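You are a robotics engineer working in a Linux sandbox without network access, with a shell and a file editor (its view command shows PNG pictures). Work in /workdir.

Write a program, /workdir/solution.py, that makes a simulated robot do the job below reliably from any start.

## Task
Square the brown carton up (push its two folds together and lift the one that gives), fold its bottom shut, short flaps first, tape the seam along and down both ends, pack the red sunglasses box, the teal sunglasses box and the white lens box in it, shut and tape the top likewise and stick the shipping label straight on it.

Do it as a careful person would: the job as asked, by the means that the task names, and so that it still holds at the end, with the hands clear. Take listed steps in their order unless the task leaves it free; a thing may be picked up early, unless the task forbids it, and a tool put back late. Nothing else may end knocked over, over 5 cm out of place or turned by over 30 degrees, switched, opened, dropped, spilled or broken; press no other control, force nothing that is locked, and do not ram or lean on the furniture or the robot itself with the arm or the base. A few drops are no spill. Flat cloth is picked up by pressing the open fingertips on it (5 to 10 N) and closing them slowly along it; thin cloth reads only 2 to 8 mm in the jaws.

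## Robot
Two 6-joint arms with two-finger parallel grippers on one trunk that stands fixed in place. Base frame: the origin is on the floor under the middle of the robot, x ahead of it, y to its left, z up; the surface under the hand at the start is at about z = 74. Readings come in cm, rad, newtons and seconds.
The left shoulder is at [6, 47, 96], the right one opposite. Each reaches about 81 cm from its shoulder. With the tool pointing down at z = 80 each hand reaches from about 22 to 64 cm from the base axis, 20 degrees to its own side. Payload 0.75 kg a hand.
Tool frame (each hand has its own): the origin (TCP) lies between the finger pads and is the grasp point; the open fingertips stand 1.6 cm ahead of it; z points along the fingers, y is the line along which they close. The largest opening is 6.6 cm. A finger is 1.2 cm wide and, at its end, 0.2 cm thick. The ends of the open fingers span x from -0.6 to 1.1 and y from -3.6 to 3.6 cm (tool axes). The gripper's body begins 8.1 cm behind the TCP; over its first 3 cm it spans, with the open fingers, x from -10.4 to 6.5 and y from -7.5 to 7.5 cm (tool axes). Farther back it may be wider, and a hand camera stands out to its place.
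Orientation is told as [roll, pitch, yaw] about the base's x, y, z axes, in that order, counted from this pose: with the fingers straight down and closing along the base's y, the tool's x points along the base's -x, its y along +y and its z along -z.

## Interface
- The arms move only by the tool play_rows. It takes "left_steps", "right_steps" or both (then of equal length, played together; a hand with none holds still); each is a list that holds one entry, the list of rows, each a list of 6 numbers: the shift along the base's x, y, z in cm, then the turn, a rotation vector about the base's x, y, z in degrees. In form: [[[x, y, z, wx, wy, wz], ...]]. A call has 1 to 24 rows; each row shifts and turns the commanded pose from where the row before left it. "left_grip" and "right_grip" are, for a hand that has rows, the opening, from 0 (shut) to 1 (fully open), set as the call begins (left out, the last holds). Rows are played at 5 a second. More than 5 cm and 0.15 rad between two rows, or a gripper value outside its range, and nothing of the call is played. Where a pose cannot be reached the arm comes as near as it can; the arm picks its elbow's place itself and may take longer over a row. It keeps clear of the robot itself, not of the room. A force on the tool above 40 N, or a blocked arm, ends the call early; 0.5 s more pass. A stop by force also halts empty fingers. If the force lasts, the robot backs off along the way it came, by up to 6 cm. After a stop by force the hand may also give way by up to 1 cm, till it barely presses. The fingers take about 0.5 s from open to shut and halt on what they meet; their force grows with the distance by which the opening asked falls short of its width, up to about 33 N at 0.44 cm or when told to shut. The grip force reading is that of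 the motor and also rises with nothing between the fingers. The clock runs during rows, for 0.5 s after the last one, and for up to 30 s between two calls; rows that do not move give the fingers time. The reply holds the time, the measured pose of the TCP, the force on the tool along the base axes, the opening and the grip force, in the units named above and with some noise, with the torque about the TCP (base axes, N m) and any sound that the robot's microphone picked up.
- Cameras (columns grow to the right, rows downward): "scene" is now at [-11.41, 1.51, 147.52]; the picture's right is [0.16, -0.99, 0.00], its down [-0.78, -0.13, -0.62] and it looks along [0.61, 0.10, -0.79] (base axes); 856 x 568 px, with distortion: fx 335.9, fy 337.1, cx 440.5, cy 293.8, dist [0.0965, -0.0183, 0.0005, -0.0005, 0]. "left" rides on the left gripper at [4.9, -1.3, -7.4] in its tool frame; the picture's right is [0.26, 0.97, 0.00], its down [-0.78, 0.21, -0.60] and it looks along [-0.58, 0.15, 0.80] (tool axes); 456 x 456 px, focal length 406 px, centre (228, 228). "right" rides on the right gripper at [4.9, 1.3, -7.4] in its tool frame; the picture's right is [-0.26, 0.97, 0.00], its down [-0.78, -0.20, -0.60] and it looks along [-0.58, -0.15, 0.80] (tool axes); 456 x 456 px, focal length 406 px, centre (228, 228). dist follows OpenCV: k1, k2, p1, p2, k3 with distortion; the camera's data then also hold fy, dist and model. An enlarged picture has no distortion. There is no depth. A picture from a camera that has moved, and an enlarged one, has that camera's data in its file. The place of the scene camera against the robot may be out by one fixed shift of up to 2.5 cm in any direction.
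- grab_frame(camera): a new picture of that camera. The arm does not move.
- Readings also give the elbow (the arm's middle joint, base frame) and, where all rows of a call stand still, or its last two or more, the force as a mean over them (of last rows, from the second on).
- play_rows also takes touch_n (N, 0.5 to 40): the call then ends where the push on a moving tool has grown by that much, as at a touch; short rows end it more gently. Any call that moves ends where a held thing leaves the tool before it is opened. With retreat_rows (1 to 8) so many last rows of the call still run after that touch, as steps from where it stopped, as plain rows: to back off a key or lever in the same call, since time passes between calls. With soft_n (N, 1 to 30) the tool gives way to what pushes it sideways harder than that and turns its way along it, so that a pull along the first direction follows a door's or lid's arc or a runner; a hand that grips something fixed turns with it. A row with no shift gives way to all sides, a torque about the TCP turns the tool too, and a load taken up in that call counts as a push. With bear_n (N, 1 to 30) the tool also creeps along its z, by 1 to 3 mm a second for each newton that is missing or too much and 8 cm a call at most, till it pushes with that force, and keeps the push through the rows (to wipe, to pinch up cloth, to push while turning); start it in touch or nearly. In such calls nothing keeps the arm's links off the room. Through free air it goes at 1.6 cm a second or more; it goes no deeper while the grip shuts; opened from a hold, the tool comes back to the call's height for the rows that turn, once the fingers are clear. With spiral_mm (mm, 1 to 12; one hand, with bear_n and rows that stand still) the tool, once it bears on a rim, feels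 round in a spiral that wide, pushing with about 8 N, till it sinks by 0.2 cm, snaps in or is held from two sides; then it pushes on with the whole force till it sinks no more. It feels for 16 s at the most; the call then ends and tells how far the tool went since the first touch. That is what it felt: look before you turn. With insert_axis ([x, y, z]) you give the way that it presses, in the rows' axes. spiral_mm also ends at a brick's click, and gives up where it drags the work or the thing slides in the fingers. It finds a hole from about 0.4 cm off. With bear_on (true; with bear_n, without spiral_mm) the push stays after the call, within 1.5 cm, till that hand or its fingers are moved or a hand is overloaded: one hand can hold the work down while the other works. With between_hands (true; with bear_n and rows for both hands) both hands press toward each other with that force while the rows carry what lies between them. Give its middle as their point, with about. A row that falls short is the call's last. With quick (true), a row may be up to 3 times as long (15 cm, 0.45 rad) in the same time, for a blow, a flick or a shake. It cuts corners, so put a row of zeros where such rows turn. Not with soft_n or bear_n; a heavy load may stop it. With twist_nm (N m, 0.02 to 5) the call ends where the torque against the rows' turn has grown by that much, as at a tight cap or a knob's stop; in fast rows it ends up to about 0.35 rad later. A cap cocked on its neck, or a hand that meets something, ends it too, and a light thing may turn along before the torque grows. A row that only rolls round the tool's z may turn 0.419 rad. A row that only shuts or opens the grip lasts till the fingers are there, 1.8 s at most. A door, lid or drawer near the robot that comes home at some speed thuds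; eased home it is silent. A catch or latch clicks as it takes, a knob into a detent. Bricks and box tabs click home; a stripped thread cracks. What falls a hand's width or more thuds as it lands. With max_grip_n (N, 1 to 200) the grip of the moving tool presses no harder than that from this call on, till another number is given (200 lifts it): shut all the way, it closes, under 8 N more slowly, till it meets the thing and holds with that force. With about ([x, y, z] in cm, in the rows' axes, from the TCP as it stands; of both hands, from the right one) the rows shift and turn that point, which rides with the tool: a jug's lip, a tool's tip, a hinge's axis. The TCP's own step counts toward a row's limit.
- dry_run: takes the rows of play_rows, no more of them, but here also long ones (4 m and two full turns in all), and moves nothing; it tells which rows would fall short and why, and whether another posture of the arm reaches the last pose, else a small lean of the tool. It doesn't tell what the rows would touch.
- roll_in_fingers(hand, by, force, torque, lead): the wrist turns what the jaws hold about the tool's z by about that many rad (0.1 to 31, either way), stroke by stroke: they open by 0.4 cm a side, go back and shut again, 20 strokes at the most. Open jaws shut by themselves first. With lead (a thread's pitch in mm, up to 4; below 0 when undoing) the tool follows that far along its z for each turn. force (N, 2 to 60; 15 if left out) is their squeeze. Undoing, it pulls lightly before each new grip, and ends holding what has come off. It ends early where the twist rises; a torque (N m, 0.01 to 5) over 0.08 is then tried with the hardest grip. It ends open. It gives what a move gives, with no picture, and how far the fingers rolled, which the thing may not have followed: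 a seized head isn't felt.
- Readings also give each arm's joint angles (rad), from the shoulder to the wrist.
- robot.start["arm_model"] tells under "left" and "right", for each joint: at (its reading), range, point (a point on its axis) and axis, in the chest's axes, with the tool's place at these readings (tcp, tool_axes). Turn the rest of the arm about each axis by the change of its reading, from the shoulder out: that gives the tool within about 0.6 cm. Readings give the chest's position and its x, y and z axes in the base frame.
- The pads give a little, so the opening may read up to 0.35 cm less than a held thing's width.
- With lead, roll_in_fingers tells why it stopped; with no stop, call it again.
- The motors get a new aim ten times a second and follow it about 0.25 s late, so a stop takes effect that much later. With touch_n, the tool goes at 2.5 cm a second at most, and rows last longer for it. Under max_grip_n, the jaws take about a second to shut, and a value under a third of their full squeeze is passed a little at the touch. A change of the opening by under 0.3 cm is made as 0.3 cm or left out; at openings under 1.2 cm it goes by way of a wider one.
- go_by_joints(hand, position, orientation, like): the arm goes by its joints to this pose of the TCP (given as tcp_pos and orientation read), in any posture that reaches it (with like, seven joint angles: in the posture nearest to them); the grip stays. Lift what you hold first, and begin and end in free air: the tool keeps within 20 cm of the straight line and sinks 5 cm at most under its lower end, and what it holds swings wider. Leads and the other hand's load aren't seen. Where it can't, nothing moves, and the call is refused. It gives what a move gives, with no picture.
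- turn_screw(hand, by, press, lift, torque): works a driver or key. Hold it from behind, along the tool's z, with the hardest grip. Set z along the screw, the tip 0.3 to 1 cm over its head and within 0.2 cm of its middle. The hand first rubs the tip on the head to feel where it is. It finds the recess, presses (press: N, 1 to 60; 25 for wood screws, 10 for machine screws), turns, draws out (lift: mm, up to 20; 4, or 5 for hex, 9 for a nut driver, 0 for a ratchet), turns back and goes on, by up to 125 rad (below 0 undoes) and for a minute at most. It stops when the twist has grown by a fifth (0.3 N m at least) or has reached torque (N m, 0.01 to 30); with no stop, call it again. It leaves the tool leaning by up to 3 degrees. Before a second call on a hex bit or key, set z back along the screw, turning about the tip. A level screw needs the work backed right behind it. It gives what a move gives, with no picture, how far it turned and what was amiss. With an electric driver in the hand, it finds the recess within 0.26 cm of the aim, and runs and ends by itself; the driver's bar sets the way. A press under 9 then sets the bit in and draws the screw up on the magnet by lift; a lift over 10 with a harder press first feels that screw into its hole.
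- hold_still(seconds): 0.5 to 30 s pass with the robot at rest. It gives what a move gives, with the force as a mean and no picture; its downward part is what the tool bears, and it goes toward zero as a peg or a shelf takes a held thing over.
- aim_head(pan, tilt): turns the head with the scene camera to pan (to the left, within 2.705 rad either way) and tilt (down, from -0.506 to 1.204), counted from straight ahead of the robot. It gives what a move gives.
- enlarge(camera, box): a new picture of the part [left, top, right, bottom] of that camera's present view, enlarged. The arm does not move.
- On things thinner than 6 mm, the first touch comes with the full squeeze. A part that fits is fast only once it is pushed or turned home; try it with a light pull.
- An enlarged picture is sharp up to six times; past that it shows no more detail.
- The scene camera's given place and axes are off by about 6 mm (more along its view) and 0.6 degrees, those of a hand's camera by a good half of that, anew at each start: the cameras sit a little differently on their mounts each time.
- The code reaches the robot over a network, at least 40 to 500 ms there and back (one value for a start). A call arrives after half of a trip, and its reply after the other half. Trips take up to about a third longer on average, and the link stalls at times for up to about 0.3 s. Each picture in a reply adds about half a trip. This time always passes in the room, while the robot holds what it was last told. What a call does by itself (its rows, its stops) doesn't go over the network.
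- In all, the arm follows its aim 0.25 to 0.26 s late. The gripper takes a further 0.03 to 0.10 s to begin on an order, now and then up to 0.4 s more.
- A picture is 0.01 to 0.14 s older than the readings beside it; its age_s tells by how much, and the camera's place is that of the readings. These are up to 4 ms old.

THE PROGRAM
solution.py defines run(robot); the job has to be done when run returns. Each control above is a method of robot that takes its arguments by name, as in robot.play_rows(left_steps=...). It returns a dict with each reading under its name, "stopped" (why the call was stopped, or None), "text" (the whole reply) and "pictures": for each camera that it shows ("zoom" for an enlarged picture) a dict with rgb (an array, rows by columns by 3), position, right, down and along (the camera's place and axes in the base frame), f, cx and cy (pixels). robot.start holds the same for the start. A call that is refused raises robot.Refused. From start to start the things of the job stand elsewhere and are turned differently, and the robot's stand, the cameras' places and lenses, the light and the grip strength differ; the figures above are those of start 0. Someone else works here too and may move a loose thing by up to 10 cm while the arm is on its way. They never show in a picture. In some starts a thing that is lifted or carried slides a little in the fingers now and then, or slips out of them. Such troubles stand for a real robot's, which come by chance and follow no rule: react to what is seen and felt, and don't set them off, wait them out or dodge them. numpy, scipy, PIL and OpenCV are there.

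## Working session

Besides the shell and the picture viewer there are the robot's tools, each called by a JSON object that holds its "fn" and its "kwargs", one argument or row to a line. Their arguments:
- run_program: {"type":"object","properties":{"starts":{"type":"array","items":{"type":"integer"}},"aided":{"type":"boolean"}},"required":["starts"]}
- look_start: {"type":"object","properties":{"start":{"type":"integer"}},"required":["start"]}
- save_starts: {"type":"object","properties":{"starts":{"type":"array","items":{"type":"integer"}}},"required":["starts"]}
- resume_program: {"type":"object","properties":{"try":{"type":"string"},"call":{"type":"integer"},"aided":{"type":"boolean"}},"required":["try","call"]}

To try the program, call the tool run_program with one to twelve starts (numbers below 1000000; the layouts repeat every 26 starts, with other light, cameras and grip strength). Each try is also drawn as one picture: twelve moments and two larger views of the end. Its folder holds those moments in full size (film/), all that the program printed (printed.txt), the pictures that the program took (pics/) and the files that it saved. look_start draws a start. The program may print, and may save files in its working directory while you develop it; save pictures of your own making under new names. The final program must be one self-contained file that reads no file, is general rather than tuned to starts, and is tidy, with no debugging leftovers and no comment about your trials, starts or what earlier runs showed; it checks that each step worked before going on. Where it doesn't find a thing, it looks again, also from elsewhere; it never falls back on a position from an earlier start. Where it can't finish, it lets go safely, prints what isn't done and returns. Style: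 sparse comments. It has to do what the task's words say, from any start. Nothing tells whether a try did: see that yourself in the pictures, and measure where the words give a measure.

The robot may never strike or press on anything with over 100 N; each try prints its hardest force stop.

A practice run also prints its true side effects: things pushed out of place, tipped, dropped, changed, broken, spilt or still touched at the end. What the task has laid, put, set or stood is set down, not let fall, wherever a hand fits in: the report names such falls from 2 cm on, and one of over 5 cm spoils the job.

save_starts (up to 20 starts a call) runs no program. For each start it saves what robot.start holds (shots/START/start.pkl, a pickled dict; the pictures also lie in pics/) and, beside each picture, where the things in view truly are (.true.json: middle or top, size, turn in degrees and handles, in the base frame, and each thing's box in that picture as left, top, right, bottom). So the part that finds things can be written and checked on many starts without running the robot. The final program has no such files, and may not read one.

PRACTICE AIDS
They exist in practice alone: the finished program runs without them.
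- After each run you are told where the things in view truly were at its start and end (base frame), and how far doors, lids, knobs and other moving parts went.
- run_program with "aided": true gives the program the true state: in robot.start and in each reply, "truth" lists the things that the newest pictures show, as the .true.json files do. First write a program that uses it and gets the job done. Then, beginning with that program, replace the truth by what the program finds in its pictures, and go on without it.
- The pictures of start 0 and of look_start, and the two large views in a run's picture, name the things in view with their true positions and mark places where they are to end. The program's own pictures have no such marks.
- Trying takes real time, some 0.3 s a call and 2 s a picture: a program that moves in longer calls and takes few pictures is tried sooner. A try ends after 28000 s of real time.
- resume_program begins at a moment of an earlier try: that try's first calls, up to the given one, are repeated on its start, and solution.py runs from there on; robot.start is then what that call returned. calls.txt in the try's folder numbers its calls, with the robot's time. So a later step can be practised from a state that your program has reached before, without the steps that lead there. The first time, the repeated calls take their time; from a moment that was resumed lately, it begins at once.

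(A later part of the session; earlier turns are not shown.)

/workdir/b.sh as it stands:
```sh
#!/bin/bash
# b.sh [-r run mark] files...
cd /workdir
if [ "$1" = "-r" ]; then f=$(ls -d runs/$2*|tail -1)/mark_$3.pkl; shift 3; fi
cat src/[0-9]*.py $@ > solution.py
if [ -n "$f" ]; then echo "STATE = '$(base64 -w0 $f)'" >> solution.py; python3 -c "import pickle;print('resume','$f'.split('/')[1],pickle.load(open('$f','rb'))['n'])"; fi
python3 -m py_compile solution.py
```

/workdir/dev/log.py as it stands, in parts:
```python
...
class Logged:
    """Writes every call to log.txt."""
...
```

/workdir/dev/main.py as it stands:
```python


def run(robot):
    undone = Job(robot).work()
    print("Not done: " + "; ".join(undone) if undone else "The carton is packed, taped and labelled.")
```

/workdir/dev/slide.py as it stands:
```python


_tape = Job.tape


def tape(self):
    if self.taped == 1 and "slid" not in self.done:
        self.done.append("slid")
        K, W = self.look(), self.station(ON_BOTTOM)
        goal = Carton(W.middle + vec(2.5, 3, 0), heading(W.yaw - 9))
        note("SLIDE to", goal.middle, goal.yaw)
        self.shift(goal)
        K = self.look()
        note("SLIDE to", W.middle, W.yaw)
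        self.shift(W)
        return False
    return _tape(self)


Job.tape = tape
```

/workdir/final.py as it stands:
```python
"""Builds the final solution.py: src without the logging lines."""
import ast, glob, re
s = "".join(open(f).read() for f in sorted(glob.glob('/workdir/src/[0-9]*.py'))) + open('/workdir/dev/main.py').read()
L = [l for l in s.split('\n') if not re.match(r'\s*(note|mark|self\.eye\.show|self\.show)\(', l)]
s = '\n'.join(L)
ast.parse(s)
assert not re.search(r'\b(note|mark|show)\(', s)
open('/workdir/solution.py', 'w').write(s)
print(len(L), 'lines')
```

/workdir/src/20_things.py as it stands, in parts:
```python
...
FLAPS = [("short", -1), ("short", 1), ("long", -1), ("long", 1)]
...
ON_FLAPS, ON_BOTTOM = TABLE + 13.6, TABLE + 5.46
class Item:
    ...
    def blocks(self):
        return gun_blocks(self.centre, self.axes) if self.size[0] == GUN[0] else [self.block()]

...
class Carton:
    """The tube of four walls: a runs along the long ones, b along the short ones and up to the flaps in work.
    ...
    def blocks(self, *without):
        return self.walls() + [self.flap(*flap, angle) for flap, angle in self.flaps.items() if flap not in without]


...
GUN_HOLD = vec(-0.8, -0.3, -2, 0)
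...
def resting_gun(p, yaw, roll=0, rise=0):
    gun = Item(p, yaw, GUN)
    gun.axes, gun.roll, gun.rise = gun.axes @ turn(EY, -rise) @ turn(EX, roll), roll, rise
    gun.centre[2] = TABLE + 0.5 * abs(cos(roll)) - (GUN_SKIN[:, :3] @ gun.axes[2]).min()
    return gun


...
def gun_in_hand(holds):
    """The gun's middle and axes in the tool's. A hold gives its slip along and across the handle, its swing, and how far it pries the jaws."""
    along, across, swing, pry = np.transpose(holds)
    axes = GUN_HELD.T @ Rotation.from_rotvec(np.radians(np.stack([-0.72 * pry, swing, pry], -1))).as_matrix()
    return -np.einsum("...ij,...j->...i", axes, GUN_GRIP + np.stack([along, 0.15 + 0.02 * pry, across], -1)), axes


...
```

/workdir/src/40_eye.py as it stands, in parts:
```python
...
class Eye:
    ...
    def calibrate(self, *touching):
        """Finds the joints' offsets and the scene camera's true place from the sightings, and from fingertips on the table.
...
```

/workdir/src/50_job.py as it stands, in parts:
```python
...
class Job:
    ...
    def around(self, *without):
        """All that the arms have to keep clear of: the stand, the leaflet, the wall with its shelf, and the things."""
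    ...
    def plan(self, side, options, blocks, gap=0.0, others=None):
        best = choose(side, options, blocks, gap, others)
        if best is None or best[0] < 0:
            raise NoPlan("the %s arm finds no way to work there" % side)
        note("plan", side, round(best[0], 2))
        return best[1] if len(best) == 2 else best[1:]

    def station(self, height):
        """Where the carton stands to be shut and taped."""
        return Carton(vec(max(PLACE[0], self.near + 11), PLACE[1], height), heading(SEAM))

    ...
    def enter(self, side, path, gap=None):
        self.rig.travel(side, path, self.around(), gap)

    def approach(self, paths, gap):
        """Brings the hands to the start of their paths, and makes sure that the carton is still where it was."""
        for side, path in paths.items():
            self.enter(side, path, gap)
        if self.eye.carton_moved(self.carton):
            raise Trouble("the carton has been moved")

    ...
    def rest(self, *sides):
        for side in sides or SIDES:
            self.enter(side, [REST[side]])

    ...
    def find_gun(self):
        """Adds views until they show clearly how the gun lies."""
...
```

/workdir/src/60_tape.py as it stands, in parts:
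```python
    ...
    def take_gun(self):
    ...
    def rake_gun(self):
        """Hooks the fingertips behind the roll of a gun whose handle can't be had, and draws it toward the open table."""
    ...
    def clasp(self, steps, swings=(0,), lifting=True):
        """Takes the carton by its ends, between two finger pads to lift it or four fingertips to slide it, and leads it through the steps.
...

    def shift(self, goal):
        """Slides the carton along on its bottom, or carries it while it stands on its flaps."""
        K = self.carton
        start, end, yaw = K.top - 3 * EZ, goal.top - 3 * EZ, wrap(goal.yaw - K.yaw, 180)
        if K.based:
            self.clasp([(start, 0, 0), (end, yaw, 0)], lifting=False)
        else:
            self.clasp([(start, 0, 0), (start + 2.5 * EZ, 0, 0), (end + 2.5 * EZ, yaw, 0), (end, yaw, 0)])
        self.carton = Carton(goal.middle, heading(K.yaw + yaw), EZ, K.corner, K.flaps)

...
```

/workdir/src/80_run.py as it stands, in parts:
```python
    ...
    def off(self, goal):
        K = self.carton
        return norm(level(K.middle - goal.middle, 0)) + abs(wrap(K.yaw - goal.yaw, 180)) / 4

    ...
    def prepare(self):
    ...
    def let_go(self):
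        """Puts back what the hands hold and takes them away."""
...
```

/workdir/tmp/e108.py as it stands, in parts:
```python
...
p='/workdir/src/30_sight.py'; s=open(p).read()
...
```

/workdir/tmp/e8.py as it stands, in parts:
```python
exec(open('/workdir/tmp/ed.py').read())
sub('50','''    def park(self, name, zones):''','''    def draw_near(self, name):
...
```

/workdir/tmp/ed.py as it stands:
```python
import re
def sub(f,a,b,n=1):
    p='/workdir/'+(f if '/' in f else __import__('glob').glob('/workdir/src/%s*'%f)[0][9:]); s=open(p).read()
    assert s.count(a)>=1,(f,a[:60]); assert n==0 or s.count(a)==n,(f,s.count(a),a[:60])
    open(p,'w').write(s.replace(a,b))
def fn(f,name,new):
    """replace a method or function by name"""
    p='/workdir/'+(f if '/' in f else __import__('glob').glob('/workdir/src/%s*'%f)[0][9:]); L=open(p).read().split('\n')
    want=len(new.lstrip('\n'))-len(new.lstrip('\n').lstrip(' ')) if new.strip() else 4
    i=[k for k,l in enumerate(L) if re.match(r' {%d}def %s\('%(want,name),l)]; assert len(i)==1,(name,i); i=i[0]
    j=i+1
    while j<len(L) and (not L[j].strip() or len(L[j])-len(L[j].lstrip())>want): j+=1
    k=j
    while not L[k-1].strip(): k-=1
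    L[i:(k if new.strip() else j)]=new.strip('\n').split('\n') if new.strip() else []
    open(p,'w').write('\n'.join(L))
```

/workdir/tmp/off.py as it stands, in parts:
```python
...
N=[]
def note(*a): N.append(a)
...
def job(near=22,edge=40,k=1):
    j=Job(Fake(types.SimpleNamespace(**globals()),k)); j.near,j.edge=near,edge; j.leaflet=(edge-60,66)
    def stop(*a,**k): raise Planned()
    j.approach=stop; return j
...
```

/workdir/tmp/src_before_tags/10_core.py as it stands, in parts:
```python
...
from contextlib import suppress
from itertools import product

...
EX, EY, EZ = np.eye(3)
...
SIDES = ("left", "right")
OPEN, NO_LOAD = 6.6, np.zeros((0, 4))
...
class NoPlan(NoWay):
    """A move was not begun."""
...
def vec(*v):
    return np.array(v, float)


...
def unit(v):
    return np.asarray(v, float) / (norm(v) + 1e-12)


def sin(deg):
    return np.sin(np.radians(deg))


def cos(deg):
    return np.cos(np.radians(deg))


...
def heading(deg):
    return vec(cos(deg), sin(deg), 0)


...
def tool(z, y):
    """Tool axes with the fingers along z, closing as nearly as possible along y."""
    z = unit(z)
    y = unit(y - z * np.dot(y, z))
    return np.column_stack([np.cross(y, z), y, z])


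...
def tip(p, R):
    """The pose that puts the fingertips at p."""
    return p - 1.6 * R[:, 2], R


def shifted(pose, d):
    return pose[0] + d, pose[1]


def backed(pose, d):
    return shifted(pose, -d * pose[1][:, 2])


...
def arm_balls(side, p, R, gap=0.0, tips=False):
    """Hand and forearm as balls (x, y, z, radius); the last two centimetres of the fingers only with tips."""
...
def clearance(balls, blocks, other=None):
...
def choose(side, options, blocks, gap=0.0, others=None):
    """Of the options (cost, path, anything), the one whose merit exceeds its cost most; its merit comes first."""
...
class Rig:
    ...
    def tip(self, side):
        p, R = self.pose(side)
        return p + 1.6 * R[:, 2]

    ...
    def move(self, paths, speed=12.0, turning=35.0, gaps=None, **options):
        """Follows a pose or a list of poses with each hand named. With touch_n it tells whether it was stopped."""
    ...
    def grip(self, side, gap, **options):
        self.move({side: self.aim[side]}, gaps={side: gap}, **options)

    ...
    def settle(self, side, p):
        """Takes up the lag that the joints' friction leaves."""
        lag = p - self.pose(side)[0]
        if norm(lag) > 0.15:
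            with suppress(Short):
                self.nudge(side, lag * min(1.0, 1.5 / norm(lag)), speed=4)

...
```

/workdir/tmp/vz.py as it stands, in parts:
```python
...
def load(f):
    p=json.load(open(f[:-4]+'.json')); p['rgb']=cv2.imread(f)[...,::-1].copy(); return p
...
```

View /workdir/tmp/m.png

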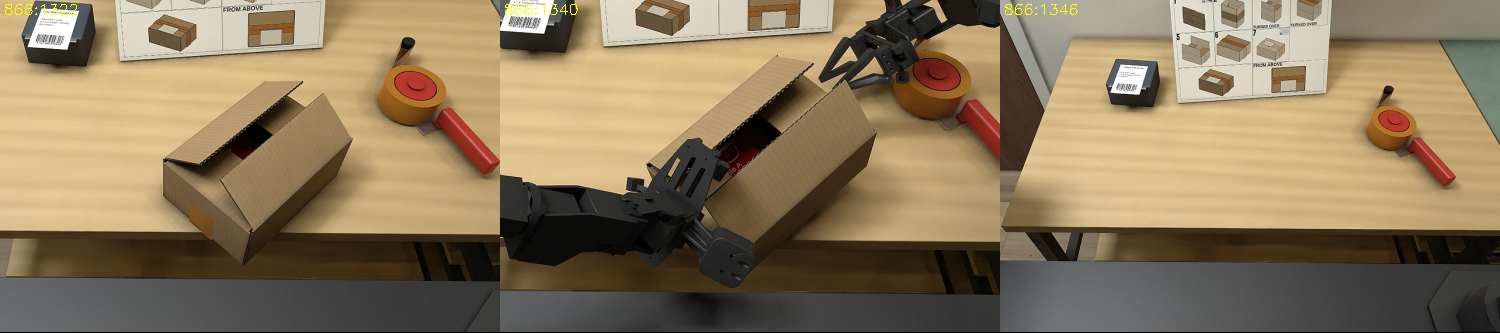

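```bash
cd /workdir && python3 - <<'E'
exec(open('/workdir/tmp/ed.py').read())
sub('60','''        if K.based:
            self.clasp([(start, 0, 0), (end, yaw, 0)], lifting=False)
''','''        if K.based and abs((end - start) @ K.b) > 1.5:
            with suppress(NoPlan):
                return self.push((end - start) @ K.b * K.b)
        if K.based:
            self.clasp([(start, 0, 0), (end, yaw, 0)], lifting=False)
''')
sub('60','''    def shift(self, goal):''','''    def push(self, d):
        """Moves the carton sideways with two fingertips against a long wall."""
        K, way, plans = self.carton, unit(d), []
        wall = K.top - 3 * EZ - (K.SHORT + K.BOARD + 0.5) * way
        for side in SIDES:
            options = []
            for lean, q in product((0, 10, 20, 30), (1, -1)):
                R = tool(sin(lean) * way - cos(lean) * EZ, q * K.a)
                path = [tip(wall + s, R) for s in (8 * EZ - 3.5 * way, -3.5 * way, d, d - 3 * way, d + 8 * EZ - 3.5 * way)]
                options += [(abs(lean - 20) / 40, path)] * int(clearance(arm_balls(side, *path[1], OPEN), K.blocks()) > 0.5)
            plans += [(*choose(side, options, self.around("carton"), OPEN), side)] if options else []
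        suits, path, side = max(plans, key=lambda p: p[0], default=(-1, None, None))
        note("push", side, suits, d)
        if suits < 0:
            raise NoPlan("no hand gets behind the carton")
        self.approach({side: path}, OPEN)
        self.rig.move({side: path[1:3]}, speed=4)
        self.rig.settle(side, path[2][0])
        self.rig.move({side: path[3:]}, speed=8)
        self.carton = Carton(K.middle + d, K.a, EZ, K.corner, K.flaps)

    def shift(self, goal):''')
E
grep -n "LONG, \|SHORT" src/20_things.py | head -3; cat > tmp/h7.py <<'E'
exec(open('/workdir/tmp/off.py').read())
rng=np.random.default_rng(0)
for near in (20,26,31):
  for d in (-6,-3,3,6):
    out=[]
    for i in range(4):
        j=job(near,rng.uniform(28,50)); W=j.station(ON_BOTTOM); j.items={'gun':resting_gun((near+26,j.edge-92),10)}
        K=Carton(W.middle,heading(W.yaw+rng.uniform(-10,10)),EZ,90,dict(zip(FLAPS,(86.,86.,53.,53.))))
        b=K.b*np.sign(K.b[0]); K=Carton(W.middle-d*b+rng.uniform(-2,2)*K.a,K.a,EZ,90,K.flaps); j.carton=K; N.clear()
        try: j.push(d*b)
        except (Planned,NoPlan): pass
        out.append((N[-1][1],round(N[-1][2],1)))
    print(near,d,out)
E
python3 tmp/h7.py
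```

```text
53:    LONG, WIDE, WALL, FLAP, BOARD = 12.0, 8.5, 5.1, 8.5, 0.36Traceback (most recent call last):
  File "/workdir/tmp/h7.py", line 10, in <module>
    try: j.push(d*b)
         ~~~~~~^^^^^
  File "<string>", line 2325, in push
AttributeError: 'Carton' object has no attribute 'SHORT'
```

```bash
cd /workdir && sed -i 's/K.SHORT + K.BOARD + 0.5/K.WIDE + K.BOARD + 0.5/' src/60_tape.py && python3 tmp/h7.py
```

```text
20 -6 [('right', -5.7), ('left', -1.5), ('left', -3.6), ('left', -4.9)]
20 -3 [('right', -2.7), ('right', -2.2), ('right', -2.8), ('right', -2.4)]
20 3 [('right', 2.0), ('right', 2.0), ('right', 1.8), ('right', 1.9)]
20 6 [('right', 2.0), ('right', 1.9), ('right', 2.0), ('right', 2.0)]
26 -6 [('left', -1.8), ('left', -4.2), ('right', -5.6), ('right', -5.6)]
26 -3 [('right', -2.7), ('right', -2.6), ('right', -2.3), ('right', -2.3)]
26 3 [('right', 2.0), ('right', 1.8), ('right', 2.0), ('right', 1.8)]
26 6 [('right', 2.0), ('right', 2.0), ('right', 2.0), ('right', 2.0)]
31 -6 [('left', -2.8), ('right', -8.0), ('left', -5.6), ('left', -6.9)]
31 -3 [('right', -4.7), ('right', -5.2), ('right', -4.7), ('right', -5.0)]
31 3 [('right', 1.9), ('right', 1.9), ('right', 1.9), ('right', 2.0)]
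31 6 [('right', 2.0), ('right', 2.0), ('right', 1.8), ('right', 2.0)]
```

```bash
cd /workdir && python3 - <<'E'
exec(open('/workdir/tmp/ed.py').read())
sub('60','''        wall = K.top - 3 * EZ - (K.WIDE + K.BOARD + 0.5) * way
        for side in SIDES:
            options = []
            for lean, q in product((0, 10, 20, 30), (1, -1)):
                R = tool(sin(lean) * way - cos(lean) * EZ, q * K.a)
                path = [tip(wall + s, R) for s in (8 * EZ - 3.5 * way, -3.5 * way, d, d - 3 * way, d + 8 * EZ - 3.5 * way)]
                options += [(abs(lean - 20) / 40, path)] * int(clearance(arm_balls(side, *path[1], OPEN), K.blocks()) > 0.5)
            plans += [(*choose(side, options, self.around("carton"), OPEN), side)] if options else []
        suits, path, side = max(plans, key=lambda p: p[0], default=(-1, None, None))
''','''        wall = K.top - 3 * EZ - (K.WIDE + K.BOARD) * way
        for side in SIDES:
            options = []
            for lean, q in product(range(-40, 31, 10), (1, -1)):
                poses = (tip(wall - s * way, tool(sin(lean) * way - cos(lean) * EZ, q * K.a)) for s in np.arange(0.4, 7, 0.4))
                for at in islice((pose for pose in poses if clearance(arm_balls(side, *pose, OPEN, True), K.blocks()) > -0.2), 1):
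                    options.append((abs(lean - 20) / 40, [shifted(at, s) for s in (8 * EZ - 2 * way, -2 * way, d, d - 2 * way, d + 8 * EZ - 2 * way)]))
            plans.append((*choose(side, options, self.around("carton"), OPEN), side))
        suits, path, side = max(plans, key=lambda p: p[0])
''')
sub('10','from itertools import product','from itertools import islice, product')
sub('60','note("push", side, suits, d)','note("shove", side, suits, d, path[1][1][:, 2])')
E
sed -i 's/out.append((N\[-1\]\[1\],round(N\[-1\]\[2\],1)))/out.append((N[-1][1],round(N[-1][2],1),round(float(np.degrees(np.arcsin(N[-1][4]@unit(N[-1][3])))))))/' tmp/h7.py; python3 tmp/h7.py
```

```text
20 -6 [('right', 1.0, -40), ('right', 1.2, -40), ('right', 1.3, -40), ('right', 1.6, -40)]
20 -3 [('right', 1.9, -20), ('right', 1.8, -10), ('right', 1.9, -20), ('right', 2.0, -20)]
20 3 [('right', 2.0, 10), ('right', 2.0, 20), ('right', 1.9, 20), ('right', 1.9, 20)]
20 6 [('right', 2.0, 20), ('right', 1.9, 20), ('right', 2.0, 10), ('right', 2.0, 10)]
26 -6 [('right', 1.3, -40), ('right', 1.6, -40), ('right', 0.9, -40), ('right', 1.0, -40)]
26 -3 [('right', 1.9, -20), ('right', 1.9, -20), ('right', 2.0, -20), ('right', 1.8, -10)]
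26 3 [('right', 2.0, 20), ('right', 1.8, 20), ('right', 1.8, 20), ('right', 1.8, 20)]
26 6 [('right', 2.0, 20), ('right', 2.0, 10), ('right', 2.0, 20), ('right', 2.0, 20)]
31 -6 [('right', 1.8, -40), ('right', 1.5, -40), ('right', 2.0, -40), ('right', 1.3, -40)]
31 -3 [('right', 1.7, -40), ('right', 1.9, -40), ('right', 1.4, -40), ('right', 2.0, -40)]
31 3 [('right', 1.9, 20), ('right', 2.0, 20), ('right', 2.0, 20), ('right', 2.0, 20)]
31 6 [('right', 2.0, 20), ('right', 2.0, 20), ('right', 1.9, 20), ('right', 2.0, 20)]
```

```bash
cd /workdir && ./b.sh -r 110_start82 500 dev/log.py dev/slide.py; grep -n "^LAST" dev/log.py
```

```text
resume 110_start82 500
```

{"fn": "resume_program", "kwargs": {
  "try": "110_start82",
  "call": 500
}}

```text
start 82: the program ran to its end; ended at 3212 s after 964 calls; force stops 0; side effects: none; picture: runs/111_start82/film.png
truly, at the start (base frame, cm): red sunglasses box middle [37.1, 0.4, 76.1], turned -27.0 degrees; brown carton inside top [36.0, -23.1, 82.8], turned -90.0 degrees; teal sunglasses box middle [41.9, 16.7, 76.1], turned -28.0 degrees; white lens box middle [53.2, -1.4, 76.0], turned 95.0 degrees; shipping label middle [57.3, 12.8, 81.5], turned -73.0 degrees; brown carton left wall middle [40.5, -19.7, 74.9], turned to 2.0 degrees (shut 90.0, open 0.0); brown carton left bottom flap middle [31.5, -19.6, 74.9], turned to 0.0 degrees (shut 90.0, open 0.0); brown carton front bottom flap middle [31.1, -23.1, 74.2], turned to 0.0 degrees (shut 90.0, open 0.0); brown carton left top flap middle [49.5, -19.7, 74.9], turned to 0.0 degrees (shut 90.0, open 0.0); brown carton front top flap middle [49.9, -23.2, 74.2], turned to 0.0 degrees (shut 90.0, open 0.0); brown carton back wall middle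 [40.4, -40.2, 75.2], turned to 178.0 degrees (shut 90.0, open 0.0); brown carton back bottom flap middle [31.0, -40.1, 75.2], turned to 0.0 degrees (shut 90.0, open 0.0); brown carton back top flap middle [49.8, -40.2, 75.2], turned to 0.0 degrees (shut 90.0, open 0.0); label feeder middle [59.8, 13.5, 77.7], turned -73.0 degrees; carton leaflet middle [75.2, -19.5, 87.3], turned -91.0 degrees
truly, at the end (base frame, cm): brown carton middle [43.0, -10.0, 79.2], turned -38.0 degrees; shipping label middle [35.5, -20.0, 84.5], turned -127.0 degrees; brown carton back top flap middle [35.1, -20.4, 84.3], turned to 90.2 degrees (shut 90.0, open 0.0); red tape gun middle [49.4, -63.0, 76.9], turned 15.0 degrees; brown carton back wall middle [32.4, -23.8, 79.2], turned to 90.6 degrees (shut 90.0, open 0.0); brown carton right top flap middle [43.9, -21.8, 83.9], turned to 89.9 degrees (shut 90.0, open 0.0); brown carton right wall middle [47.3, -24.4, 79.2], turned to 89.4 degrees (shut 90.0, open 0.0)
truly, parts that move: brown carton left wall turns from 90 (shut) to 0 (open) degrees: 2 at the start, 2 to 124.5 on the way, 89.4 at the end; brown carton left bottom flap turns from 90 (shut) to 0 (open) degrees: 0 at the start, -15.7 to 125.9 on the way, 89.7 at the end; brown carton front bottom flap turns from 90 (shut) to 0 (open) degrees: 0 at the start, -2.7 to 90.3 on the way, 90 at the end; brown carton left top flap turns from 90 (shut) to 0 (open) degrees: 0 at the start, -3.3 to 124.6 on the way, 89.9 at the end; brown carton front top flap turns from 90 (shut) to 0 (open) degrees: 0 at the start, -4.8 to 90.3 on the way, 90.2 at the end; brown carton back wall turns from 90 (shut) to 0 (open) degrees: 178 at the start, 55.5 to 178 on the way, 90.6 at the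 end; brown carton back bottom flap turns from 90 (shut) to 0 (open) degrees: 0 at the start, -16 to 90.3 on the way, 90 at the end; brown carton back top flap turns from 90 (shut) to 0 (open) degrees: 0 at the start, -3.6 to 90.3 on the way, 90.2 at the end
tape: stopped in row 22 (right hand): the held thing left the tool; the commanded pose is now the measured one
UNDONE [] cpu 118
```

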